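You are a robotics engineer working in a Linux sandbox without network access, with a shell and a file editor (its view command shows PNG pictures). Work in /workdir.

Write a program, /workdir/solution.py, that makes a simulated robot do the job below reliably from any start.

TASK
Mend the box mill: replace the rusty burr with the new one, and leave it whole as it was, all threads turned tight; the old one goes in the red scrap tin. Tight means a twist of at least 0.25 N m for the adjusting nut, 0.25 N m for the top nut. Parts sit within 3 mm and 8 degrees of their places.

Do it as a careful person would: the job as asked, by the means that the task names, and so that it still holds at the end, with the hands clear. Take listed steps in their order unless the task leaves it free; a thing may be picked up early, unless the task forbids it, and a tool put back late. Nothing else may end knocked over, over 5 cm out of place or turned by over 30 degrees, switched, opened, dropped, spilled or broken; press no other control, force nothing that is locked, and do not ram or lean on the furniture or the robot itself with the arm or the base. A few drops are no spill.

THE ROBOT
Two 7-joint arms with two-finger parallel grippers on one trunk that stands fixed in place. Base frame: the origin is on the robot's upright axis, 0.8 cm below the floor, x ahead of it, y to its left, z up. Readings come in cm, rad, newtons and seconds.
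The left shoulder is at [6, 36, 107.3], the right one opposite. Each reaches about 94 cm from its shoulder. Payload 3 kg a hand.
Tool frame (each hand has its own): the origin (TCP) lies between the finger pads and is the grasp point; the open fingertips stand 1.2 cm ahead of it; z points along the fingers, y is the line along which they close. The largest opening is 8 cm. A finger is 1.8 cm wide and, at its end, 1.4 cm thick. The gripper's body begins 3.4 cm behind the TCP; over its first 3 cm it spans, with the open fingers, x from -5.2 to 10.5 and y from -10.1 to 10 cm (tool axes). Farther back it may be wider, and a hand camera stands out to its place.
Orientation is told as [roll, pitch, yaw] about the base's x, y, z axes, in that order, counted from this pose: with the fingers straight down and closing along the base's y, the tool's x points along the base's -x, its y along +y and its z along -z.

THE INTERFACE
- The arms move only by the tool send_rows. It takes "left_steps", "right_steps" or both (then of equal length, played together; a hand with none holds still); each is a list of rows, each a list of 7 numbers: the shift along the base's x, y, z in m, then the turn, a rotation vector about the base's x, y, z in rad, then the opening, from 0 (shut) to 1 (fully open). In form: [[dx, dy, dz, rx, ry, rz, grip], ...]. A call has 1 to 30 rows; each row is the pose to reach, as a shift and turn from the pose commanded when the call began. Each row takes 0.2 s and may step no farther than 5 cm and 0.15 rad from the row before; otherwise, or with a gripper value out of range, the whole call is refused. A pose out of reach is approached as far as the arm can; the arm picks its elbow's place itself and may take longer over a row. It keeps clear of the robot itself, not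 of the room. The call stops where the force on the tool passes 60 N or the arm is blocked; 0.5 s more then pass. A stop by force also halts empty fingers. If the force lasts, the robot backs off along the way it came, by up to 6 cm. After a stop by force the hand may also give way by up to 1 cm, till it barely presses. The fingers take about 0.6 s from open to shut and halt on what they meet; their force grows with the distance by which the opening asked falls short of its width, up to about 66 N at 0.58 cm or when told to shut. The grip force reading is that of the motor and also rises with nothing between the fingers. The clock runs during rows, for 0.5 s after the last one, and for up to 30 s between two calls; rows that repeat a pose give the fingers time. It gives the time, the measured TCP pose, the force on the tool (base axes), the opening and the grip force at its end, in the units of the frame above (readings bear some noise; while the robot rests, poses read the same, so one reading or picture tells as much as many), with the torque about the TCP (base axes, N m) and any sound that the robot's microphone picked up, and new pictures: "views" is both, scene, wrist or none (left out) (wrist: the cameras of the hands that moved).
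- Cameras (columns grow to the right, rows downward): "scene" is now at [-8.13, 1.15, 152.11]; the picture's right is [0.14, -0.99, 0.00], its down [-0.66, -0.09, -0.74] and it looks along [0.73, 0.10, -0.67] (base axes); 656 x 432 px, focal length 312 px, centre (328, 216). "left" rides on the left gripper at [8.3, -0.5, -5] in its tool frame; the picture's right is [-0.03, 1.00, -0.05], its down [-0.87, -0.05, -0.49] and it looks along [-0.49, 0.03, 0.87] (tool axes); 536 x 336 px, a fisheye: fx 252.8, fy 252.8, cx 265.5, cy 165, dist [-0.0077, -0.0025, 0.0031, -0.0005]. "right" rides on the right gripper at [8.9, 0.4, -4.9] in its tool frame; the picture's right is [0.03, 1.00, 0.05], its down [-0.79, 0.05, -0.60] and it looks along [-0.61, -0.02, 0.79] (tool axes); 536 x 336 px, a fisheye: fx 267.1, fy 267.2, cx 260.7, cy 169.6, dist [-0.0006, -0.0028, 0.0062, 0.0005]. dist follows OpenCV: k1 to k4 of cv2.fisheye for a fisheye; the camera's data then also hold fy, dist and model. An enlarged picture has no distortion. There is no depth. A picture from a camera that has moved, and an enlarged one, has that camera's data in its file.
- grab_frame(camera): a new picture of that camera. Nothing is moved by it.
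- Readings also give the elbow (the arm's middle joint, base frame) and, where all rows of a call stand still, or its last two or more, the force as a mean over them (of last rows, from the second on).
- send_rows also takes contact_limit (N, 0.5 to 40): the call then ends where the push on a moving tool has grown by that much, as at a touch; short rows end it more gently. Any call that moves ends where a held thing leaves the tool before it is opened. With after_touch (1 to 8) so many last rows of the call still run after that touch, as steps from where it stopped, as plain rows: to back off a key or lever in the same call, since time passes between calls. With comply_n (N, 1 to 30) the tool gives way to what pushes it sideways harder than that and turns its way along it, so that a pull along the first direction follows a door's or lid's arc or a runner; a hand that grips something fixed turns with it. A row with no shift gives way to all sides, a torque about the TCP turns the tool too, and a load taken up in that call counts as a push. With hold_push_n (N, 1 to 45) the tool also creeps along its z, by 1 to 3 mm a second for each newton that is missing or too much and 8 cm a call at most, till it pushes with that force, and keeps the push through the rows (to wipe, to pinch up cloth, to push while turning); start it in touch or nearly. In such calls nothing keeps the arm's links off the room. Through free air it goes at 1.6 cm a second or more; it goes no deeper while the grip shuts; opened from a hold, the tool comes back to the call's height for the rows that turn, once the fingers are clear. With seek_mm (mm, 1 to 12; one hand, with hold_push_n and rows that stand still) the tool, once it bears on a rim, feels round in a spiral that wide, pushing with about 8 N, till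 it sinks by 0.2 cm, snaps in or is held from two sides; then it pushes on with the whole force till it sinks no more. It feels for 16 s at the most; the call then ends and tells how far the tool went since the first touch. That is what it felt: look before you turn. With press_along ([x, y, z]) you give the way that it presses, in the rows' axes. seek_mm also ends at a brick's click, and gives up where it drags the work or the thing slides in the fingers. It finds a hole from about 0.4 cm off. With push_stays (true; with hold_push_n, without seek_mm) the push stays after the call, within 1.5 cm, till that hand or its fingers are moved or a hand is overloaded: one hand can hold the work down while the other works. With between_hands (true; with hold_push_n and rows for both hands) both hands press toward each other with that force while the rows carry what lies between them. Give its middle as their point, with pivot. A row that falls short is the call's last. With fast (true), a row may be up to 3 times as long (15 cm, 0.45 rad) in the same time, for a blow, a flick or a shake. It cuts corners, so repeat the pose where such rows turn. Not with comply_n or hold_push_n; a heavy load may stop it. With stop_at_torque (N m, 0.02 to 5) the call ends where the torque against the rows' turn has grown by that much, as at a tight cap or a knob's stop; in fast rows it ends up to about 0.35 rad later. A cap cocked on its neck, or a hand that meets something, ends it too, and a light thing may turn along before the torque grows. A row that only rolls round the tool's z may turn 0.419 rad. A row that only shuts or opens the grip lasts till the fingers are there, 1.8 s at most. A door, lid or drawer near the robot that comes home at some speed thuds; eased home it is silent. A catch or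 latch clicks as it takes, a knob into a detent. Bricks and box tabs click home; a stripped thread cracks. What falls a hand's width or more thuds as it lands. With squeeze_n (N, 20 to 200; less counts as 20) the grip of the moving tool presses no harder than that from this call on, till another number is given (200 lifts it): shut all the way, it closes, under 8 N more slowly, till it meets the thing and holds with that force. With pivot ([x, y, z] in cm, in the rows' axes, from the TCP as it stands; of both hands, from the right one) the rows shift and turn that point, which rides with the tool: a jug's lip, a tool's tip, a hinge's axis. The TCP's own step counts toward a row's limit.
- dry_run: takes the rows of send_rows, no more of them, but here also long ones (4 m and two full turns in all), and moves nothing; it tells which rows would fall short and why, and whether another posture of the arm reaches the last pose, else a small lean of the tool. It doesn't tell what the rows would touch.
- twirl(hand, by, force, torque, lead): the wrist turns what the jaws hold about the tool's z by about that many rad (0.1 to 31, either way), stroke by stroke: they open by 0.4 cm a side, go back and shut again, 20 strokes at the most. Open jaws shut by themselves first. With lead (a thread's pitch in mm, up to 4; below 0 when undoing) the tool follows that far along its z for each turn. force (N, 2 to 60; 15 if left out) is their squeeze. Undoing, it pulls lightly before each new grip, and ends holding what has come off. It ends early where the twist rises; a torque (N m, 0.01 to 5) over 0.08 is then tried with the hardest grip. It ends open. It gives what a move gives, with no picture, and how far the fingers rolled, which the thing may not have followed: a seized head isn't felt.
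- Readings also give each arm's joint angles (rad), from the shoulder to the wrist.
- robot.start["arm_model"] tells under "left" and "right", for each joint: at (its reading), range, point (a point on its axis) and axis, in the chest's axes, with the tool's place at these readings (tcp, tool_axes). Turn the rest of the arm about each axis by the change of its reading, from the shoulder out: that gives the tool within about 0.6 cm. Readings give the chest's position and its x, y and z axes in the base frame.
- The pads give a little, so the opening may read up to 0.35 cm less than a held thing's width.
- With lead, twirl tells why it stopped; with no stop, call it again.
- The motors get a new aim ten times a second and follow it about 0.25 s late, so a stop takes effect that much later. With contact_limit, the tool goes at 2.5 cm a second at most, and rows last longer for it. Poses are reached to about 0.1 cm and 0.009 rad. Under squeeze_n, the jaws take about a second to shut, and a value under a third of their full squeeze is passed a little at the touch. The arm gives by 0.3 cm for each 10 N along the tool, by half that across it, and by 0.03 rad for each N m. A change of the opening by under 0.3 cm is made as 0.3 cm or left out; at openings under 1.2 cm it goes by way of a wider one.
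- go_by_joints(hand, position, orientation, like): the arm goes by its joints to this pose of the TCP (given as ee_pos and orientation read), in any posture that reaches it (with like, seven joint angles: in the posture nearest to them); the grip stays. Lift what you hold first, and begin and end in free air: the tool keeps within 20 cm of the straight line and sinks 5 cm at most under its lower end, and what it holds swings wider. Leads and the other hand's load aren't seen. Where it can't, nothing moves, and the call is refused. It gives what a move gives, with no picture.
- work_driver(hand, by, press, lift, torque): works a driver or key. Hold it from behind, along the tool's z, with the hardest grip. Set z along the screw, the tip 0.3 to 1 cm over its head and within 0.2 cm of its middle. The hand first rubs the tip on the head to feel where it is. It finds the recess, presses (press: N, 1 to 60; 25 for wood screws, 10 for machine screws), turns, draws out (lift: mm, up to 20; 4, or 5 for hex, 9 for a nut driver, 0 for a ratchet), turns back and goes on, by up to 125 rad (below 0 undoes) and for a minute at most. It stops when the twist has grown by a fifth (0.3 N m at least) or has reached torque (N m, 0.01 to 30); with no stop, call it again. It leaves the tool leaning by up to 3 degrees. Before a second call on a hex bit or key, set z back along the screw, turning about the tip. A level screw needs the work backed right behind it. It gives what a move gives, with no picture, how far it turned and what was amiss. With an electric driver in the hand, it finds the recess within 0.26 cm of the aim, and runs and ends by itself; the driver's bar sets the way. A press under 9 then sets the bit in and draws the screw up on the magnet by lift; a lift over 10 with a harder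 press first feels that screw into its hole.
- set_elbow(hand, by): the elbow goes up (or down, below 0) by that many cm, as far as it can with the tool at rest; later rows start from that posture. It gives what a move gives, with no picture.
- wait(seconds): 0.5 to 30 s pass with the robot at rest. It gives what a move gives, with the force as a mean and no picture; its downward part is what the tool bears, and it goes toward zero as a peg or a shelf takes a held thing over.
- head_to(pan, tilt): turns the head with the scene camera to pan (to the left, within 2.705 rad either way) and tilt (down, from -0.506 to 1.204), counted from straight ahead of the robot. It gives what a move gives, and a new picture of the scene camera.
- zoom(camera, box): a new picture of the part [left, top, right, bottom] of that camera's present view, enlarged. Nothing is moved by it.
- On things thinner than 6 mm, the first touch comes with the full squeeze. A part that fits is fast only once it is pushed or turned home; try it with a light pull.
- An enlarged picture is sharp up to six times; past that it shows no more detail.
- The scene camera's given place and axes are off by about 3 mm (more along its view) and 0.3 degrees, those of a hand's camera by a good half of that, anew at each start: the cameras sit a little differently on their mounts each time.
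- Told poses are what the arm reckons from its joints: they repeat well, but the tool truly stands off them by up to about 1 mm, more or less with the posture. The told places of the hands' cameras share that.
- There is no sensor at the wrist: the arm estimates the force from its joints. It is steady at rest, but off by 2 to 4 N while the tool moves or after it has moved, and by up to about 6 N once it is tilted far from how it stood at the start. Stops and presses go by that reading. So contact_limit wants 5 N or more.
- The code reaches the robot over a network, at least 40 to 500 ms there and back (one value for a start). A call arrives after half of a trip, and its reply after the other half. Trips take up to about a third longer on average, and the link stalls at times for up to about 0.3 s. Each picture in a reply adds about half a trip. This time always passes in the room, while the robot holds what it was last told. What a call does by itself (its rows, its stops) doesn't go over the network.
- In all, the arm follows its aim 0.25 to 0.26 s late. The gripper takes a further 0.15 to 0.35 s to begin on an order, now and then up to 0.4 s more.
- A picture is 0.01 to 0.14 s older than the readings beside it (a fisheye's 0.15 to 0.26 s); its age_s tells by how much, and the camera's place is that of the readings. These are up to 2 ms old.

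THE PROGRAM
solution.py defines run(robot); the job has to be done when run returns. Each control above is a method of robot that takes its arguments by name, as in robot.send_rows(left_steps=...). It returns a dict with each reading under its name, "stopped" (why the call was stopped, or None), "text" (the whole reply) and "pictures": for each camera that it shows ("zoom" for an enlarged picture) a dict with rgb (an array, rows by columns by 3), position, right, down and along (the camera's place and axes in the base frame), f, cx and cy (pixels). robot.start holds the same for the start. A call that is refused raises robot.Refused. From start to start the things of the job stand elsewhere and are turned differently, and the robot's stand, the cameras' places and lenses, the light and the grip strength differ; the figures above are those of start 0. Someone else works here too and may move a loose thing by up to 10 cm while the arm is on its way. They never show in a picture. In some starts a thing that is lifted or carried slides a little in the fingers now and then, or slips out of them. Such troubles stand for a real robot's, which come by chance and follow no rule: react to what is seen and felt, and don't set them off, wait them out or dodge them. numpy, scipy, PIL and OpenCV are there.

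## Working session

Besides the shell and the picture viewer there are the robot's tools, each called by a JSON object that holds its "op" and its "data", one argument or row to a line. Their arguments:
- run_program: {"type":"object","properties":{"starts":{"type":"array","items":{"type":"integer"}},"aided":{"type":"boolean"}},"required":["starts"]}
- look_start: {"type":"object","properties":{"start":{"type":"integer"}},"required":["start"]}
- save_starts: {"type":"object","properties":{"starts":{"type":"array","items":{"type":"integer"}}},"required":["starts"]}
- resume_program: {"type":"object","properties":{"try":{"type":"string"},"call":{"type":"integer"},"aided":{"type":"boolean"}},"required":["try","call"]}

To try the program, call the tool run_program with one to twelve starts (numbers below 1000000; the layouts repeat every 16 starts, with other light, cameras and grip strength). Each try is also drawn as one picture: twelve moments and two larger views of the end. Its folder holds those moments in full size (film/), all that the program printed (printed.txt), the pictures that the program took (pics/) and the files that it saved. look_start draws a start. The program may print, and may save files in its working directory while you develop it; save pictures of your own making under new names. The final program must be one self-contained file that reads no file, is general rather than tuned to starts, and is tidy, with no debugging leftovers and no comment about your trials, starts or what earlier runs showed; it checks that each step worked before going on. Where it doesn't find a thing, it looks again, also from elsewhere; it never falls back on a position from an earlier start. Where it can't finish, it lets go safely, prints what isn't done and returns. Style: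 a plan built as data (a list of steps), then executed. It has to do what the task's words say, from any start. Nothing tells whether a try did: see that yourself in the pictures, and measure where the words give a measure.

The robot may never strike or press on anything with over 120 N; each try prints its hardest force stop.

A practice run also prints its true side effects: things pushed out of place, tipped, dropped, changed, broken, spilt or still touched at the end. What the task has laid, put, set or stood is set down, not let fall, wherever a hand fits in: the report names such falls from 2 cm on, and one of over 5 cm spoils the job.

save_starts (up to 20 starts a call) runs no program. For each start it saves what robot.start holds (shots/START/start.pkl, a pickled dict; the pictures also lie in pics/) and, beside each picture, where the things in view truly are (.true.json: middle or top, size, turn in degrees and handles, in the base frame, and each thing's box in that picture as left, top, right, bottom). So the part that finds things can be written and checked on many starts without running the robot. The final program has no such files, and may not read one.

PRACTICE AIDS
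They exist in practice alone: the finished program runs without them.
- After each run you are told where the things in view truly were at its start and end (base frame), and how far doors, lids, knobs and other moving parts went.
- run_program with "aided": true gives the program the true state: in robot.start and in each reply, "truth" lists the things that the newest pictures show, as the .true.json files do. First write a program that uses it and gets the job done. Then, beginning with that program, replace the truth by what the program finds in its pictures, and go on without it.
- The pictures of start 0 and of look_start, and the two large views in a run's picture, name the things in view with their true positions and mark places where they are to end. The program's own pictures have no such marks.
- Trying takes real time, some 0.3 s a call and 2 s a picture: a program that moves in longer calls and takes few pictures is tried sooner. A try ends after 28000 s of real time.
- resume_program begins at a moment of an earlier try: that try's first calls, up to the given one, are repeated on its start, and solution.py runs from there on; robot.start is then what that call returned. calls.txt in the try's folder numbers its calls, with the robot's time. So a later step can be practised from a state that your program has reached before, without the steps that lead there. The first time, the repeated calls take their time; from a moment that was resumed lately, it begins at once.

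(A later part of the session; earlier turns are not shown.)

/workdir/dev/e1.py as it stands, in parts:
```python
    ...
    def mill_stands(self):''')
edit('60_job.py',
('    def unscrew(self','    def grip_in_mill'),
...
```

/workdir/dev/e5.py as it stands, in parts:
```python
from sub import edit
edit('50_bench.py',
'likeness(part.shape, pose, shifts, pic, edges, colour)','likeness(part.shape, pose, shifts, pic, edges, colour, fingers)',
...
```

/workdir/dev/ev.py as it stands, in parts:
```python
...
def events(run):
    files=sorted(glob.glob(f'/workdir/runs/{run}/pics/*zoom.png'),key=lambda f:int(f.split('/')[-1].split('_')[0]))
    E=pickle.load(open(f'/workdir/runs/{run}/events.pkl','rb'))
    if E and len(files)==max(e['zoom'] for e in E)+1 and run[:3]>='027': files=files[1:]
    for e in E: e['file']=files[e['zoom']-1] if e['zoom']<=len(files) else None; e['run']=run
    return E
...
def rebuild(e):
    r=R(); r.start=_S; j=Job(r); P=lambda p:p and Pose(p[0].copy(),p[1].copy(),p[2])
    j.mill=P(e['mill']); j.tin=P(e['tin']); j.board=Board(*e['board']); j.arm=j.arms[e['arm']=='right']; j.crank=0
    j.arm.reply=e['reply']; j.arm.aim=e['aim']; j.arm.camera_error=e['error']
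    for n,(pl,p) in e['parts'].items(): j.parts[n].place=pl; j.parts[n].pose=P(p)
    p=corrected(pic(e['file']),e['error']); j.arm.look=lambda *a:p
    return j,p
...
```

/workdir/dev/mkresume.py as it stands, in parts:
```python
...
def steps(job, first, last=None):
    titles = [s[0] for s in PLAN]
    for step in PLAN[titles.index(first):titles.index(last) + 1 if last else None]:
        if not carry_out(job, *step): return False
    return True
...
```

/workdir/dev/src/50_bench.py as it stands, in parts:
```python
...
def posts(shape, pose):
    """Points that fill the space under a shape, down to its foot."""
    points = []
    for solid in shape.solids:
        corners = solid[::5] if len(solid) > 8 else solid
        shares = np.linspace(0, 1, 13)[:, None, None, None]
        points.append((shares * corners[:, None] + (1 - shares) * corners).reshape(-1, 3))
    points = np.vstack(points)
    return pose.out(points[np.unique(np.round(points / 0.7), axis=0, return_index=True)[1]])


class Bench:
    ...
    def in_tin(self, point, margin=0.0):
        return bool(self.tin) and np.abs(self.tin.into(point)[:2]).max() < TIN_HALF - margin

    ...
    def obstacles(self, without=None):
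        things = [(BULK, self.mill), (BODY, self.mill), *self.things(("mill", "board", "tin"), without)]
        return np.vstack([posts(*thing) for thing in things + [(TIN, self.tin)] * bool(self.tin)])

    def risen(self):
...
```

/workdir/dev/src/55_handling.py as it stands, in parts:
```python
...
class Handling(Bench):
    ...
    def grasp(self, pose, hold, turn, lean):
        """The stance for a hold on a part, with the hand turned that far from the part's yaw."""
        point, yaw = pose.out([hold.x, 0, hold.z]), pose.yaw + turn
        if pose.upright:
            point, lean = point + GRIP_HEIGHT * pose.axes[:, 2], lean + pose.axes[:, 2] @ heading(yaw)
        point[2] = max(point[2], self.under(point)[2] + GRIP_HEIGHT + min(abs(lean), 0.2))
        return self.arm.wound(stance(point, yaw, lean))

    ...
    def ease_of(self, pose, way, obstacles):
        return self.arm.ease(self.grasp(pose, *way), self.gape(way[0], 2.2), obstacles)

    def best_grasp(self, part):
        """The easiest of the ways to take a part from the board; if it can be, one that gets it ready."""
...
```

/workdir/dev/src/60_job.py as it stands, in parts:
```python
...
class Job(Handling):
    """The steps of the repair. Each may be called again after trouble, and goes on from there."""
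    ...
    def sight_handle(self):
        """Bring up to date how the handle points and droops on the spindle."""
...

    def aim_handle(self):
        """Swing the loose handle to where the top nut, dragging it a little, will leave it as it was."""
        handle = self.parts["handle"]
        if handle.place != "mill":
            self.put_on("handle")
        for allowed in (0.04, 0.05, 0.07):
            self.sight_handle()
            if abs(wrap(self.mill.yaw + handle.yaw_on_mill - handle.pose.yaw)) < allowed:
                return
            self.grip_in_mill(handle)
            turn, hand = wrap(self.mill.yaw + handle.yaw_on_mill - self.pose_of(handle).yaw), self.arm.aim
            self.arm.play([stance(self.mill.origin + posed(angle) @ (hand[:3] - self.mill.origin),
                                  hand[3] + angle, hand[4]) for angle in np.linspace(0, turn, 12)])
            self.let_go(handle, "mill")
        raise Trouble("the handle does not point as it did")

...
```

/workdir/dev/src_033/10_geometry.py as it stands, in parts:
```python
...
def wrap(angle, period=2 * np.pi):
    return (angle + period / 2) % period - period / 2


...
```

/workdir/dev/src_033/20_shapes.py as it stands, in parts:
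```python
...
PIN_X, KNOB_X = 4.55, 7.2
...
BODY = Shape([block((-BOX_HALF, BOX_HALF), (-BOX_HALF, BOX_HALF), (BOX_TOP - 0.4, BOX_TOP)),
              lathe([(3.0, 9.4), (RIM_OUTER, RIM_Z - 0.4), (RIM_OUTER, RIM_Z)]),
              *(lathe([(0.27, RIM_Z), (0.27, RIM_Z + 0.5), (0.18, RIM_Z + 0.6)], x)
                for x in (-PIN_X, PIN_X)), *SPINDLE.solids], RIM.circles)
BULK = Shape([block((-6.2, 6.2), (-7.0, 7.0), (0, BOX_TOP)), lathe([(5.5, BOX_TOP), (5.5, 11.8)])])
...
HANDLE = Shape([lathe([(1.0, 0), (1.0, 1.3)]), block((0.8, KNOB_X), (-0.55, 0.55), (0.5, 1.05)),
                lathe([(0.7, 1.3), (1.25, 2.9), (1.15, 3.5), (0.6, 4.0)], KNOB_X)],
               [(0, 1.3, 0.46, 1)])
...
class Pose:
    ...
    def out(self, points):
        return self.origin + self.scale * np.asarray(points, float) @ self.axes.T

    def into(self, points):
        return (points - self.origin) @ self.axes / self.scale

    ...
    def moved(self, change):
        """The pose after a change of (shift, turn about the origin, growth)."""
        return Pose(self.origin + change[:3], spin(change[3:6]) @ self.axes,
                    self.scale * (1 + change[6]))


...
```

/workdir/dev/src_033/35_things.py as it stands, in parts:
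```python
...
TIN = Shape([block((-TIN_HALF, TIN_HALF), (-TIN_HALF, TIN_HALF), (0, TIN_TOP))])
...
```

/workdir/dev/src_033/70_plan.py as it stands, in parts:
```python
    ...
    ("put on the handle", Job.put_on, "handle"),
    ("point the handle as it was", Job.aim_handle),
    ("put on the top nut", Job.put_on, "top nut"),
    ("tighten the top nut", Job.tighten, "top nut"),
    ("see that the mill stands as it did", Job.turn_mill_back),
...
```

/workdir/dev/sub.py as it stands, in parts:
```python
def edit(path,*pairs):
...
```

```bash
cd /workdir && cat dev/ev.py && cat dev/t_plan.py | head -60 && grep -n "BULK\|^HANDLE\|KNOB_X" dev/src/20_shapes.py dev/src/30_room.py
```

```text
import sys,os,time; sys.path.insert(0,'/workdir/dev')
from data import *
for f in sorted(glob.glob('/workdir/dev/src/*.py')): exec(open(f).read())
np.set_printoptions(precision=2,suppress=True,linewidth=200)
class R: pass
def events(run):
    files=sorted(glob.glob(f'/workdir/runs/{run}/pics/*zoom.png'),key=lambda f:int(f.split('/')[-1].split('_')[0]))
    E=pickle.load(open(f'/workdir/runs/{run}/events.pkl','rb'))
    if E and len(files)==max(e['zoom'] for e in E)+1 and run[:3]>='027': files=files[1:]
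    for e in E: e['file']=files[e['zoom']-1] if e['zoom']<=len(files) else None; e['run']=run
    return E
_S=start(0)
def rebuild(e):
    r=R(); r.start=_S; j=Job(r); P=lambda p:p and Pose(p[0].copy(),p[1].copy(),p[2])
    j.mill=P(e['mill']); j.tin=P(e['tin']); j.board=Board(*e['board']); j.arm=j.arms[e['arm']=='right']; j.crank=0
    j.arm.reply=e['reply']; j.arm.aim=e['aim']; j.arm.camera_error=e['error']
    for n,(pl,p) in e['parts'].items(): j.parts[n].place=pl; j.parts[n].pose=P(p)
    p=corrected(pic(e['file']),e['error']); j.arm.look=lambda *a:p
    return j,p
def true(e,n): return e['truth'].get(NAMES.get(n,n))
def partname(e): return next((n for n in ("top nut", "handle", "adjusting nut", "bridge", "rusty burr", "new burr") if e['tag'].endswith(n)),None)
def show(e,gain=1.5):
    j,p=rebuild(e); n=partname(e)
    return draw(globals(),p,[(j.parts[n].shape if n else BODY,Pose(*e['fit']))] if e['fit'] else [],[j.arm.fingers()],gain)
import sys,os,time; sys.path.insert(0,'/workdir/dev')
from data import *
for f in sorted(glob.glob('/workdir/dev/src/*.py')): exec(open(f).read())
class R: pass
for s in map(int,sys.argv[1:]):
    r=R(); r.start=start(s); T=truth(s)
    for k in (16,32,-16,-32):
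        if os.path.exists(f'/workdir/shots/{s+k}'): T={**truth(s+k),**T}
    j=Job(r); z=T['wooden box mill']['foot_top_z'][0]; M=T['mill bridge']; sc=T['wooden box mill']['size'][2]/15.6
    j.mill=Pose(at_height(M['centre'],z),posed(np.radians(M['yaw'])),sc); j.crank=0
    j.overview=r.start['pictures']['scene']; j.board=find_board(j.overview,j.mill.origin)
    j.overview={**j.overview,'rgb':j.overview['rgb']*0+100}
    j.arm=a=min(j.arms,key=lambda a:span(j.mill.origin-a.shoulder))
    for p in j.parts.values(): p.pose=j.on_axis(p.seat)
    lack=2-a.spare_reach(stance(j.mill.out(17*UP),0))
    if lack>0: j.move_mill(j.mill.moved([*min(4,lack+1.5)*heading(a.yaw_for(j.mill.origin,-3.1)),0,0,0,0]))
    b=j.parts['new burr']; b.place='board'; b.pose=Pose(at_height(T['new burr']['centre'],z),np.eye(3),sc)
    j.tin=Pose(at_height(T['red scrap tin']['centre'],z),posed(np.radians(T['red scrap tin']['yaw'])),1)
    out=[]; t=time.time()
    for n in ('top nut','handle','adjusting nut','bridge'):
        p=j.parts[n]; a.aim=stance(j.mill.origin,j.mill_yaw(p)+(2.6 if p.round else 0))
        p.pose=Pose(j.on_axis(p.seat).origin,posed(a.aim[3]),sc); a.aim=j.grasp(p.pose,p.hold,0,0); a.reply={a.name+"_width":2,a.name+'_ee_pos':a.aim[:3],a.name+'_orientation':[0,0,a.aim[3]]}; j.note_held(p)
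        try: p.pose=p.pose.carried_by(tool_frame(j.free_spot(p))); p.place='board'; out.append(f"{(p.pose.origin-j.mill.origin)[:2].round()}i{j.board.inset(p.pose.origin):.0f}")
        except Trouble as e: out.append('NONE')
    print(s,a.name[0],round(lack,1),*out,'burr',(b.pose.origin-j.mill.origin)[:2].round(),fmt(j.best_grasp(b)[1:]),[j.best_grasp(p) in p.ready_ways(p.pose) for p in list(j.parts.values())[:4]],round(time.time()-t,1))
    im=np.full((300,420,3),255,np.uint8); c=j.board.middle
    px=lambda P:np.c_[210-(np.atleast_2d(P)[:,1]-c[1])*5.5,150-(np.atleast_2d(P)[:,0]-c[0])*5.5].astype(np.int32)
    cv2.polylines(im,[px(j.board.corners(0))],True,(150,100,0),1)
    for u,v in px(j.obstacles()): cv2.circle(im,(int(u),int(v)),2,(0,0,0),-1)
    cv2.polylines(im,[px(np.array([a.shoulder+78.9*heading(t) for t in np.linspace(-1.5,1.5,80)]))],False,(255,0,0),1)
    IM=globals().setdefault('IM',[]); IM.append(im)
sheet(IM,4,300,labels=sys.argv[1:])
dev/src/20_shapes.py:26:PIN_X, KNOB_X = 4.55, 7.2
dev/src/20_shapes.py:34:BULK = Shape([block((-6.2, 6.2), (-7.0, 7.0), (0, BOX_TOP)), lathe([(5.5, BOX_TOP), (5.5, 11.8)])])
dev/src/20_shapes.py:41:HANDLE = Shape([lathe([(1.0, 0), (1.0, 1.3)]), block((0.8, KNOB_X), (-0.55, 0.55), (0.5, 1.05)),
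dev/src/20_shapes.py:42:                lathe([(0.7, 1.3), (1.25, 2.9), (1.15, 3.5), (0.6, 4.0)], KNOB_X)],
```

```bash
cd /workdir && grep -v '^    ' runs/034_start99/log.txt | grep -E "==|mill sup|follow" | cut -c1-150 | head -70; sed -n '/bring the mill within/,/note how/p' runs/034_start99/log.txt | cut -c1-220
```

```text
[0 t0 z0] == find and measure the mill | 
[17 t28 z7] == find the scrap tin and the new burr | 
[21 t38 z9] == feel the height of the board | 
[27 t58 z9] == bring the mill within reach | 
[29 t63 z10] mill sup 0.80 yaw -124.3 tilt 0.0 err [-0.04 -0.05 -0.  ] true yaw -125.0 tilt 0 | 0.84
[34 t73 z11] follow | -125.42 -125.0
[40 t84 z12] mill sup 0.73 yaw -138.2 tilt 0.0 err [-0.03 -0.06 -0.  ] true yaw -139.0 tilt 0 | 0.84
[40 t84 z12] == note how the handle and the bridge lie | 
[42 t86 z13] mill sup 0.72 yaw -138.0 tilt 0.0 err [-0.06 -0.1  -0.  ] true yaw -139.0 tilt 0 | 0.91
[42 t86 z13] == take off the top nut | 
[44 t93 z14] mill sup 0.70 yaw -137.4 tilt 0.0 err [-0.02 -0.06 -0.  ] true yaw -139.0 tilt 0 | 0.84
[56 t110 z15] follow | -137.43 -139.0
[81 t201 z16] == take off the handle | 
[83 t207 z17] mill sup 0.72 yaw -138.0 tilt 0.0 err [-0.06 -0.08 -0.  ] true yaw -139.0 tilt 0 | 0.9
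[95 t241 z18] == take off the adjusting nut | 
[97 t244 z19] mill sup 0.72 yaw -137.4 tilt 0.0 err [-0.01 -0.06 -0.  ] true yaw -139.0 tilt 0 | 0.84
[109 t262 z20] follow | -137.43 -139.0
[138 t368 z21] == take off the bridge | 
[140 t372 z22] mill sup 0.70 yaw -137.5 tilt 0.0 err [-0.02 -0.05 -0.  ] true yaw -139.0 tilt 0 | 0.85
[151 t399 z23] == put the rusty burr in the scrap tin | 
[153 t404 z24] mill sup 0.79 yaw -138.6 tilt 0.0 err [-0.02 -0.05 -0.  ] true yaw -139.0 tilt 0 | 0.82
[168 t438 z27] == put in the new burr | 
[178 t458 z29] mill sup 0.78 yaw -138.4 tilt 0.0 err [-0.07 -0.05 -0.  ] true yaw -139.0 tilt 0 | 0.79
[186 t474 z30] == put on the bridge | 
[196 t498 z32] mill sup 0.75 yaw -137.8 tilt 0.0 err [-0.01 -0.   -0.  ] true yaw -139.0 tilt 0 | 0.83
[207 t517 z34] mill sup 0.64 yaw -137.7 tilt 0.0 err [ 0.   -0.03 -0.  ] true yaw -139.0 tilt 0 | 0.85
[207 t517 z34] == put on the adjusting nut | 
[217 t540 z36] mill sup 0.69 yaw -137.5 tilt 0.0 err [-0.01 -0.06 -0.  ] true yaw -139.0 tilt 0 | 0.82
[226 t555 z37] == tighten the adjusting nut | 
[228 t557 z38] mill sup 0.77 yaw -137.6 tilt 0.0 err [ 0.   -0.05 -0.  ] true yaw -139.0 tilt 0 | 0.88
[253 t656 z39] follow | -137.57 -139.0
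[263 t668 z40] follow | -138.72 -139.0
[269 t677 z41] follow | -138.72 -139.0
[274 t684 z42] mill sup 0.70 yaw -138.4 tilt 0.0 err [ 0.02 -0.03 -0.  ] true yaw -139.0 tilt 0 | 0.88
[274 t684 z42] == put on the handle | 
[285 t716 z44] mill sup 0.72 yaw -138.1 tilt 0.0 err [-0.02 -0.05 -0.  ] true yaw -139.0 tilt 0 | 0.88
[294 t732 z45] == point the handle as it was | 
[296 t734 z46] mill sup 0.73 yaw -138.0 tilt 0.0 err [-0.   -0.08 -0.  ] true yaw -139.0 tilt 0 | 0.89
[298 t737 z47] mill sup 0.73 yaw -138.0 tilt 0.0 err [-0.   -0.04 -0.  ] true yaw -139.0 tilt 0 | 0.91
[306 t754 z48] mill sup 0.73 yaw -138.1 tilt 0.0 err [ 0.01 -0.07 -0.  ] true yaw -139.0 tilt 0 | 0.87
[306 t754 z48] == put on the top nut | 
[316 t779 z50] mill sup 0.70 yaw -137.7 tilt 0.0 err [ 0.   -0.05 -0.  ] true yaw -139.0 tilt 0 | 0.84
[324 t791 z51] == tighten the top nut | 
[326 t792 z52] mill sup 0.75 yaw -137.6 tilt 0.0 err [-0.04 -0.   -0.  ] true yaw -139.0 tilt 0 | 0.81
[351 t891 z53] follow | -138.76 -139.0
[361 t904 z54] follow | -138.76 -139.0
[371 t916 z55] follow | -138.76 -139.0
[381 t928 z56] follow | -138.76 -139.0
[391 t941 z57] follow | -138.76 -139.0
[401 t954 z58] follow | -141.05 -139.0
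[411 t966 z59] follow | -138.76 -139.0
[415 t972 z60] mill sup 0.73 yaw -139.6 tilt 0.0 err [ 0.   -0.05 -0.  ] true yaw -139.0 tilt 0 | 0.76
[415 t972 z60] == see that the mill stands as it did | 
[415 t972 z60] == see that the rusty burr is still in the tin | 
[417 t979 z61] == let go and take the hand away | 
[27 t58 z9] == bring the mill within reach | 
    28 t62.8 n16 p[80.01, -6.01, 97.5] d[ 0.01  0.02 -0.05] o[0.003, 0.398, -2.798] F[-0.9, -0.5, 0.4] Tz0.0 w7.98 q7 -2.906 e[ 32 -30 126] {} 
[29 t63 z10] mill sup 0.80 yaw -124.3 tilt 0.0 err [-0.04 -0.05 -0.  ] true yaw -125.0 tilt 0 | 0.84
    30 t65.2 n3 p[80.02, -6.08, 97.52] d[ 0.    0.02 -0.03] o[0.002, 0.398, -2.798] F[-0.8, -0.1, 0.5] Tz0.0 w5.96 q7 -2.906 e[ 32 -30 126] {} 
    31 t67.8 n10 p[80.02, -6.13, 92.82] d[ 0.   -0.03  0.02] o[0.003, 0.398, -2.798] F[0.2, -0.3, 0.3] Tz0.14 w5.96 q7 -2.899 e[ 33 -29 124] {'contact_limit': 10} 
    32 t69.7 n2 p[80.01, -6.08, 92.84] d[-0.01  0.02  0.04] o[0.002, 0.398, -2.798] F[-0.4, 1.1, 0.0] Tz0.13 w2.35 q7 -2.901 e[ 33 -29 124] {'squeeze_n': 200} 
    33 t72.6 n11 p[80.1, -6.08, 93.23] d[ 0.08  0.02 -0.57] o[0.002, 0.396, -2.798] F[0.6, -1.1, -17.9] Tz-0.02 w2.35 q7 -2.901 e[ 33 -29 124] {} 
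[34 t73 z11] follow | -125.42 -125.0
    35 t76.2 n10 p[76.35, -7.68, 93.78] d[ 0.04 -0.09 -0.02] o[-0.003, 0.398, -2.876] F[0.6, -1.1, -18.3] Tz0.02 w2.25 q7 -2.782 e[ 31 -30 128] {} 
    36 t78.3 n7 p[76.48, -7.65, 93.3] d[ 0.17 -0.06  0.5 ] o[-0.005, 0.403, -2.878] F[4.4, -2.1, -8.4] Tz0.21 w2.25 q7 -2.779 e[ 31 -30 128] {} 
    37 t80.6 n2 p[76.47, -7.75, 93.34] d[ 0.16 -0.16  0.54] o[-0.007, 0.401, -2.88] F[0.9, -1.2, -0.1] Tz0.19 w6.05 q7 -2.78 e[ 31 -30 128] {'squeeze_n': 200} 
    38 t81.9 n3 p[76.24, -7.67, 97.55] d[-0.07 -0.08 -0.  ] o[0.001, 0.398, -2.876] F[-0.9, -1.1, 0.4] Tz-0.1 w6.05 q7 -2.798 e[ 30 -30 129] {} 
    39 t83.5 n3 p[76.27, -7.62, 97.58] d[-0.04 -0.03  0.03] o[0.002, 0.398, -2.802] F[-1.3, -1.4, -0.8] Tz-0.01 w8.0 q7 -2.89 e[ 30 -31 129] {} 
[40 t84 z12] mill sup 0.73 yaw -138.2 tilt 0.0 err [-0.03 -0.06 -0.  ] true yaw -139.0 tilt 0 | 0.84
[40 t84 z12] == note how the handle and the bridge lie | 
```

```bash
cd /workdir/dev && cp -r src src_034 && python3 - <<'E'
from sub import edit
edit('50_bench.py', '''        things = [(BULK, self.mill), (BODY, self.mill), *self.things(("mill", "board", "tin"), without)]
        return np.vstack([posts(*thing) for thing in things + [(TIN, self.tin)] * bool(self.tin)])
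''', '''        """Points that the hand keeps clear of. As it comes from above, the space under the handle counts."""
        things = [(BULK, self.mill), (BODY, self.mill), *self.things(("mill", "board", "tin"), without)]
        things += [(shape, pose.moved([0, 0, -depth, 0, 0, 0, 0])) for depth in (4, 8, 12)
                   for shape, pose in self.things(["mill"]) if shape is HANDLE]
        return np.vstack([posts(*thing) for thing in things + [(TIN, self.tin)] * bool(self.tin)])
''', '"""Points that fill the space under a shape, down to its foot."""', '"""Points that fill a shape."""')
E
grep -n "def moved" -A6 src/10_geometry.py
cat > t_under.py <<'E'
from ev import *
E=events('034_start108')
e=[e for e in E if e['tag']=='grasp top nut' and e['call']==305][0]
j,p=rebuild(e); n=j.parts['top nut']
O=j.obstacles(n)
print('old way ease',j.ease_of(n.pose,(n.holds[0],0.0,0.72),O))
w=j.best_grasp(n); print(w,j.ease_of(n.pose,w,O),j.grasp(n.pose,*w))
print(j.mill.origin, j.parts['handle'].pose.out([KNOB_X,0,0]), j.tin.origin)
z=n.pose.origin[2]
for x in np.arange(79,56,-2.):
    row=''
    for y in np.arange(11,-12,-2.):
        n.pose.origin=np.array([x,y,z])
        if np.abs(j.mill.into(n.pose.origin)[:2]).max()<7.5 or j.in_tin(n.pose.origin,-1.2): row+='    .'; continue
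        try: w=j.best_grasp(n); row+=f'{j.ease_of(n.pose,w,O):5.1f}'
        except Trouble: row+='    X'
    print(x,row)
E
time python3 t_under.py
```

```text
old way ease -2.2276756624950735
(Hold(x=0, z=0, width=2.3, steepest=0.72), np.float64(0.39269908169872414), 0.72) -0.4398551437922591 [76.57 -2.32 78.88 -2.75  0.72]
[74.97 13.97 77.26] [73.55  7.3  88.87] [ 73.83 -11.81  77.26]
79.0     .    .    .    X    X -0.7 -0.6 -0.6  0.2 -0.6    .    .
77.0     .    .    .    X -0.5 -0.6 -0.3 -0.3 -0.2    .    .    .
75.0     .    .    .    X -0.7  0.1 -0.2 -0.4    .    .    .    .
73.0     .    .    X    X -0.5 -0.4 -0.2  0.6    .    .    .    .
71.0     .    .    X    X -0.5  1.0  0.4  0.6  1.0    .    .    .
69.0     .    .    X -0.3  0.9  1.8  1.0  1.0  2.2  0.6    .    .
67.0     .    . -0.7  0.2  2.0  0.6  2.1  1.8  2.6  1.8  0.4    .
65.0  -0.5 -0.4  0.8  0.7  0.7  2.1  2.7  2.1  2.0  2.3  1.8  1.0
63.0   1.0  1.3  1.9  0.8  2.0  2.3  2.7  2.2  2.1  2.1  2.0  2.0
61.0   0.6  0.7  1.3  2.1  2.6  2.0  2.3  3.1  3.1  2.5  2.1  2.0
59.0   2.1  2.2  2.6  2.2  2.2  2.6  3.0  3.1  3.1  3.1  3.1  2.8
57.0   3.3  1.9  2.2  3.6  3.1  3.0  3.9  3.4  3.2  3.1  3.1  3.1
real	0m33.327s
user	0m32.775s
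sys	0m0.468s
```

```bash
cd /workdir/dev && python3 - <<'E'
from sub import edit
edit('60_job.py', '    def aim_handle(self):', '    def aim_handle(self, allowed):',
 '''        for allowed in (0.04, 0.05, 0.07):
            self.sight_handle()
            if abs(wrap(self.mill.yaw + handle.yaw_on_mill - handle.pose.yaw)) < allowed:''',
 '''        for slack in (0.0, 0.01, 0.03):
            self.sight_handle()
            if abs(wrap(self.mill.yaw + handle.yaw_on_mill - handle.pose.yaw)) < allowed + slack:''')
edit('70_plan.py', '''Job.aim_handle),
    ("put on the top nut", Job.put_on, "top nut"),
''', '''Job.aim_handle, 0.04),
    ("put on the top nut", Job.put_on, "top nut"),
    ("see that the handle has not been swung aside", Job.aim_handle, 0.08),
''')
E
cat mkresume.py; ls exp* 2>/dev/null | tail -5
```

```text
"""usage: mkresume.py EXP.py RUN:CALL ...   -> solution.py that restores the job's state and calls experiment(job, key)"""
import sys,pickle,base64,glob,zlib,numpy as np,cv2
sys.path.insert(0,'/workdir/dev')
from data import zooms
states={}
for a in sys.argv[2:]:
    run,call=a.split(':')[:2]; call=int(call); base=(a.split(':')+[run])[2]
    E=pickle.load(open(f'/workdir/runs/{run}/events.pkl','rb'))
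    e=dict([e for e in E if e['call']==call][-1])
    z=zooms(base)[0]; z['rgb']=cv2.imencode('.jpg',z['rgb'],[1,92])[1].tobytes(); e['overview']=z
    t=[float(l.split()[1]) for l in open(f'/workdir/runs/{run}/calls.txt') if l.split()[0]==str(call)][0]
    e['key']=a; states[t]=e; print(a,t,e['tag'])
blob=base64.b64encode(zlib.compress(pickle.dumps(states))).decode()
src=''.join(open(f).read() for f in sorted(glob.glob('/workdir/dev/src/*.py')))
open('/workdir/solution.py','w').write(src+open(sys.argv[1]).read()+f'''
import base64, zlib
STATES = pickle.loads(zlib.decompress(base64.b64decode("{blob}")))
def steps(job, first, last=None):
    titles = [s[0] for s in PLAN]
    for step in PLAN[titles.index(first):titles.index(last) + 1 if last else None]:
        if not carry_out(job, *step): return False
    return True
def plain_run(robot):
    a, b = robot.grab_frame(camera="left"), robot.grab_frame(camera="right")
    r = dict(robot.wait(seconds=0.5)); r["pictures"] = {{**a["pictures"], **b["pictures"]}}
    e = STATES[min(STATES, key=lambda t: abs(t + 1.5 - r["t"]))]
    robot.start = r; DEV["calls"] += e["call"]; DEV["truth"] = {{**e["truth"], **DEV["truth"]}}
    j = DEV["job"] = Job(robot); P = lambda p: p and Pose(p[0].copy(), p[1].copy(), p[2])
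    j.mill = P(e["mill"]); j.tin = P(e["tin"]); j.board = Board(*e["board"]); j.arm = j.arms[e["arm"] == "right"]; j.crank = 0.0
    j.first_yaw = e.get("first_yaw", j.mill.yaw)
    for n, (hold, y, t) in e.get("extra", {{}}).items(): j.parts[n].yaw_on_mill = y; j.parts[n].turns = t
    if "extra" not in e: j.parts["bridge"].yaw_on_mill = np.pi * (abs(wrap(j.mill.yaw - j.arm.yaw_for(j.mill.origin, np.mean(WRIST_RANGE)))) > np.pi / 2)
    j.arm.aim = e["aim"]; j.arm.commanded_axes = tool_frame(e["aim"]).axes; j.arm.camera_error = e["error"]
    for n, (pl, p) in e["parts"].items(): j.parts[n].place = pl; j.parts[n].pose = P(p)
    j.arm.opening = 0 if j.arm.read("gripper_force") > 8 else j.arm.read("width")
    j.overview = dict(e["overview"]); j.overview["rgb"] = cv2.imdecode(np.frombuffer(j.overview["rgb"], np.uint8), 1)
    experiment(j, e["key"])
''')
exp_joint.py
exp_rec.py
exp_rec2.py
exp_topple.py
```

```bash
cd /workdir/dev
cat > exp_aim.py <<'E'

def experiment(job, key):
    steps(job, "see that the handle has not been swung aside")
E
python3 mkresume.py exp_aim.py 034_start108:360
```

```text
034_start108:360 814.3 == tighten the top nut
```

{"op": "resume_program", "data": {
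  "try": "034_start108",
  "call": 360,
  "aided": true
}}

```text
start 108: the program ran to its end; ended at 950 s after 65 calls; force stops 0; side effects: none; picture: runs/035_start108/film.png
truly, at the start (base frame, cm): wooden box mill middle [74.2, 14.0, 84.7], turned -106.0 degrees; new burr middle [65.2, -6.0, 78.8], turned -121.0 degrees; mill bridge middle [74.6, 13.9, 88.4], turned -106.0 degrees; box mill handle middle [73.6, 10.4, 91.5], turned -106.0 degrees; adjusting nut middle [74.6, 13.9, 89.3], turned -106.0 degrees; top nut middle [74.6, 13.9, 92.2], turned 50.0 degrees; rusty burr middle [74.6, 13.9, 86.3], turned -106.0 degrees; red scrap tin top [73.7, -11.7, 77.6], turned 128.0 degrees; red scrap tin middle [73.7, -11.7, 78.0], turned 38.0 degrees; measure button middle [62.7, 54.9, 78.8], slid to -0.0 (shut 0.0, open 0.3); laser measure middle [64.0, 56.0, 77.4], turned 43.0 degrees
truly, at the end (base frame, cm): wooden box mill middle [74.4, 14.3, 84.7], turned -112.0 degrees; new burr middle [74.8, 14.1, 86.3], turned 168.0 degrees; mill bridge middle [74.9, 14.1, 88.4], turned -112.0 degrees; box mill handle middle [73.5, 10.9, 91.7], turned -111.0 degrees; adjusting nut middle [74.8, 14.1, 89.3], turned 90.0 degrees; top nut middle [74.8, 14.1, 92.0], turned 115.0 degrees; rusty burr middle [73.8, -11.8, 79.2], turned -123.0 degrees; red scrap tin top [73.7, -11.8, 77.6], turned 128.0 degrees; laser measure middle [64.0, 56.0, 77.4], turned 43.0 degrees
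truly, parts that move: measure button slides from 0 (shut) to 3 (open) mm: -0 at the start, -0 to -0 on the way, -0 at the end; wire bail turns from 0 (shut) to 115 (open) degrees: 0 at the start, 0 to 0 on the way, 0 at the end
The top nut took a twist of 0.30 N m.
t 950 calls 425 zooms 9 real 345 cpu 8
```

```bash
cd /workdir && cut -c1-200 runs/035_start108/log.txt | head -24; grep -v '^    ' runs/035_start108/log.txt | tail -12 | cut -c1-200;  tail -32 runs/035_start108/log.txt | cut -c1-240 | head -24
```

```text
[363 t816 z0] == see that the handle has not been swung aside | 
    364 t818.4 n9 p[74.9, 13.91, 97.23] d[-0.03  0.01 -0.01] o[0.003, -0.002, -1.843] F[-0.2, -0.5, -2.9] Tz-0.19 w8.0 q7 -1.534 e[ 30  28 128] {} 
[365 t818 z1] mill sup 0.79 yaw -106.3 tilt 0.0 err [ 0.03 -0.09  0.04] true yaw -107.0 tilt 0 | 0.82
[365 t818 z1] on mill handle sup 0.42 yaw -75.1 tilt 2.2 err [0.14 0.08 0.28] true yaw -78.0 tilt 8 | 
[365 t818 z1] on mill handle sup 0.54 yaw -77.4 tilt 7.4 err [ 0.04 -0.09 -0.13] true yaw -78.0 tilt 8 | 
    366 t820.9 n3 p[74.89, 13.88, 97.23] d[-0.03 -0.02 -0.01] o[0.003, -0.002, -1.81] F[-0.5, -1.2, -2.8] Tz-0.3 w8.0 q7 -1.501 e[ 30  28 128] {} 
[367 t821 z2] mill sup 0.81 yaw -106.4 tilt 0.0 err [ 0.02 -0.08  0.04] true yaw -107.0 tilt 0 | 0.85
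[367 t821 z2] on mill handle sup 0.44 yaw -75.6 tilt 2.4 err [0.11 0.07 0.26] true yaw -78.0 tilt 8 | 
[367 t821 z2] on mill handle sup 0.56 yaw -77.6 tilt 7.6 err [ 0.02 -0.1  -0.15] true yaw -78.0 tilt 8 | 
    368 t823.8 n5 p[75.55, 10.81, 97.16] d[-0.02 -0.08 -0.08] o[0.007, 0.132, -1.353] F[-0.7, -0.9, -1.6] Tz-0.14 w2.44 q7 -0.976 e[ 32  25 124] {} 
    369 t827.6 n16 p[75.52, 10.86, 90.78] d[-0.05 -0.03 -0.07] o[0.007, 0.132, -1.354] F[-1.3, -0.5, -0.8] Tz0.08 w2.44 q7 -0.965 e[ 32  25 123] {'contact_limit': 7} 
    370 t829.0 n2 p[75.52, 10.86, 90.77] d[-0.05 -0.03 -0.08] o[0.007, 0.132, -1.354] F[-1.4, -0.7, -0.9] Tz0.06 w1.04 q7 -0.965 e[ 32  25 123] {'squeeze_n': 200} 
    371 t831.9 n12 p[74.14, 10.87, 90.76] d[-0.04 -0.04 -0.09] o[0.009, 0.131, -1.805] F[0.8, -3.8, -1.2] Tz-0.21 w1.04 q7 -1.368 e[ 31  25 125] {} 
    372 t833.1 n2 p[74.14, 10.86, 90.76] d[-0.04 -0.05 -0.09] o[0.005, 0.14, -1.805] F[0.8, -2.1, -1.8] Tz-0.18 w2.36 q7 -1.363 e[ 31  25 125] {'squeeze_n': 200} 
    373 t834.4 n4 p[74.12, 10.88, 97.24] d[-0.06 -0.03 -0.  ] o[0.005, 0.14, -1.805] F[-0.9, -0.5, -1.1] Tz-0.2 w2.36 q7 -1.375 e[ 30  26 127] {} 
    374 t836.6 n4 p[74.91, 13.94, 97.22] d[ 0.    0.04 -0.02] o[0.005, 0.003, -1.806] F[0.5, -2.6, -1.3] Tz-0.08 w7.96 q7 -1.497 e[ 30  28 128] {} 
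[375 t837 z3] mill sup 0.80 yaw -106.3 tilt 0.0 err [0.04 0.04 0.04] true yaw -107.0 tilt 0 | 0.88
[375 t837 z3] on mill handle sup 0.47 yaw -103.4 tilt 3.3 err [0.08 0.15 0.17] true yaw -104.0 tilt 8 | 
[375 t837 z3] on mill handle sup 0.67 yaw -103.3 tilt 7.9 err [ 0.05  0.04 -0.19] true yaw -104.0 tilt 8 | 
[375 t837 z3] == tighten the top nut | 
    376 t840.2 n8 p[74.87, 14.06, 97.16] d[-0.06  0.03 -0.08] o[0.005, 0.0, -1.009] F[0.5, -0.7, -2.5] Tz-0.1 w7.96 q7 -0.742 e[ 30  27 128] {} 
[377 t840 z4] mill sup 0.65 yaw -105.1 tilt 0.0 err [-0.03  0.05  0.04] true yaw -107.0 tilt 0 | 0.8
    378 t842.7 n3 p[74.79, 14.03, 97.2] d[-0.07 -0.01 -0.04] o[0.005, 0.0, -1.01] F[0.8, -1.3, -2.3] Tz-0.14 w4.16 q7 -0.744 e[ 30  27 128] {} 
    379 t845.0 n9 p[74.81, 14.03, 93.15] d[-0.05 -0.01 -0.  ] o[0.005, 0.0, -1.01] F[0.2, 0.1, -1.1] Tz0.02 w4.16 q7 -0.745 e[ 31  27 127] {'contact_limit': 10} 
[377 t840 z4] mill sup 0.65 yaw -105.1 tilt 0.0 err [-0.03  0.05  0.04] true yaw -107.0 tilt 0 | 0.8
[396 t905 z5] follow | -107.37 -108.0
[405 t917 z5] twists | [0.31 0.29 0.3  0.24 0.14 0.16 0.12] 5.1 58.9 2.1 [ 124. -105.]
[406 t917 z6] follow | -108.52 -108.0
[415 t929 z6] twists | [0.13 0.08 0.28 0.38 0.48 0.23 0.37] 5.16 59.3 2.06 [ 115. -111.]
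[416 t929 z7] follow | -113.1 -112.0
[420 t934 z8] mill sup 0.71 yaw -112.2 tilt 0.0 err [0.06 0.   0.04] true yaw -112.0 tilt 0 | 0.82
[420 t934 z8] on mill top nut sup 0.67 yaw -112.2 tilt 0.0 err [0.02 0.05 0.01] true yaw 115.0 tilt 0 | 
[420 t934 z8] == see that the mill stands as it did | 
[420 t934 z8] == see that the rusty burr is still in the tin | 
[422 t941 z9] tin true [73.7, -11.8, 78.0] [77.2, 78.8] tilt 0 | [ 73.8  -11.83  77.26] [ 73.8  -11.84  77.63]
[422 t941 z9] == let go and take the hand away | 
    400 t912.3 n2 p[74.89, 13.96, 92.71] d[ 0.03 -0.08  0.34] o[-0.003, -0.003, -0.222] F[-0.5, -5.3, 5.3] Tz0.29 w2.18 q7 0.003 e[ 30  26 126] {} 
    401 t913.2 n2 p[74.92, 13.97, 92.71] d[ 0.06 -0.07  0.34] o[-0.002, -0.004, -0.272] F[-0.4, -4.2, 4.4] Tz0.3 w2.18 q7 -0.042 e[ 30  26 126] {} 
    402 t914.3 n2 p[74.93, 13.96, 92.71] d[ 0.07 -0.08  0.34] o[-0.002, -0.004, -0.328] F[-0.5, -3.7, 3.7] Tz0.24 w2.16 q7 -0.094 e[ 31  26 126] {} 
    403 t915.2 n2 p[74.94, 13.96, 92.7] d[ 0.08 -0.08  0.33] o[-0.003, -0.002, -0.38] F[-1.7, -5.7, 4.9] Tz0.14 w2.16 q7 -0.143 e[ 31  26 126] {} 
    404 t916.2 n2 p[74.93, 13.95, 92.7] d[ 0.07 -0.09  0.33] o[-0.003, -0.005, -0.428] F[-1.8, -3.4, 3.2] Tz0.16 w2.12 q7 -0.187 e[ 31  26 126] {} 
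    405 t917.2 n2 p[74.93, 13.95, 92.7] d[ 0.07 -0.09  0.33] o[-0.002, -0.004, -0.48] F[0.8, -4.7, 3.1] Tz0.12 w2.1 q7 -0.234 e[ 31  26 126] {} 
[405 t917 z5] twists | [0.31 0.29 0.3  0.24 0.14 0.16 0.12] 5.1 58.9 2.1 [ 124. -105.]
[406 t917 z6] follow | -108.52 -108.0
    407 t921.0 n5 p[74.88, 13.98, 92.68] d[ 0.02 -0.06 -0.03] o[-0.002, -0.004, -0.426] F[1.6, -5.8, -1.2] Tz-0.17 w2.14 q7 -0.183 e[ 31  26 126] {'squeeze_n': 200} 
    408 t922.1 n3 p[74.88, 13.98, 92.68] d[ 0.02 -0.06  0.32] o[0.0, -0.004, -0.426] F[-0.5, -5.4, 3.5] Tz-0.19 w2.14 q7 -0.182 e[ 31  26 126] {} 
    409 t923.1 n2 p[74.9, 13.96, 92.68] d[ 0.04 -0.08  0.32] o[0.0, -0.007, -0.463] F[0.9, -4.1, 2.9] Tz0.13 w2.12 q7 -0.216 e[ 31  26 126] {} 
    410 t924.0 n2 p[74.93, 13.95, 92.67] d[ 0.07 -0.09  0.31] o[-0.002, -0.005, -0.516] F[0.0, -3.4, 3.5] Tz0.08 w2.08 q7 -0.267 e[ 31  26 126] {} 
    411 t925.0 n2 p[74.92, 13.95, 92.67] d[ 0.06 -0.09  0.31] o[0.0, -0.004, -0.562] F[-1.2, -2.0, 3.2] Tz0.28 w2.08 q7 -0.309 e[ 31  26 126] {} 
    412 t926.0 n2 p[74.9, 13.95, 92.67] d[ 0.04 -0.09  0.31] o[0.0, -0.007, -0.611] F[-0.9, -1.0, 3.7] Tz0.38 w2.06 q7 -0.354 e[ 31  26 126] {} 
    413 t926.9 n2 p[74.9, 14.02, 92.67] d[ 0.04 -0.02  0.31] o[-0.002, -0.005, -0.653] F[-2.1, -2.2, 3.4] Tz0.48 w2.06 q7 -0.394 e[ 31  27 126] {} 
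    414 t927.9 n2 p[74.92, 14.02, 92.66] d[ 0.06 -0.02  0.3 ] o[0.002, -0.005, -0.709] F[1.0, -1.6, 3.6] Tz0.23 w2.06 q7 -0.447 e[ 31  27 126] {} 
    415 t928.9 n2 p[74.88, 14.03, 92.66] d[ 0.02 -0.01  0.3 ] o[0.0, -0.007, -0.756] F[0.0, -1.6, 4.7] Tz0.37 w2.06 q7 -0.492 e[ 31  27 126] {} 
[415 t929 z6] twists | [0.13 0.08 0.28 0.38 0.48 0.23 0.37] 5.16 59.3 2.06 [ 115. -111.]
[416 t929 z7] follow | -113.1 -112.0
    417 t931.6 n2 p[74.87, 14.03, 92.66] d[ 0.01 -0.01  0.3 ] o[0.0, -0.007, -0.763] F[-0.1, -1.1, -0.2] Tz-0.14 w3.48 q7 -0.497 e[ 31  27 126] {'squeeze_n': 200} 
    418 t932.7 n3 p[74.88, 14.04, 97.19] d[ 0.02 -0.   -0.05] o[0.003, -0.002, -0.778] F[1.6, -0.9, -0.7] Tz-0.22 w3.48 q7 -0.503 e[ 30  27 128] {} 
    419 t934.5 n3 p[74.89, 14.05, 97.18] d[ 0.03  0.01 -0.06] o[0.003, -0.002, -0.776] F[1.7, -1.1, -0.6] Tz-0.22 w8.0 q7 -0.503 e[ 30  27 128] {} 
[420 t934 z8] mill sup 0.71 yaw -112.2 tilt 0.0 err [0.06 0.   0.04] true yaw -112.0 tilt 0 | 0.82
[420 t934 z8] on mill top nut sup 0.67 yaw -112.2 tilt 0.0 err [0.02 0.05 0.01] true yaw 115.0 tilt 0 | 
```

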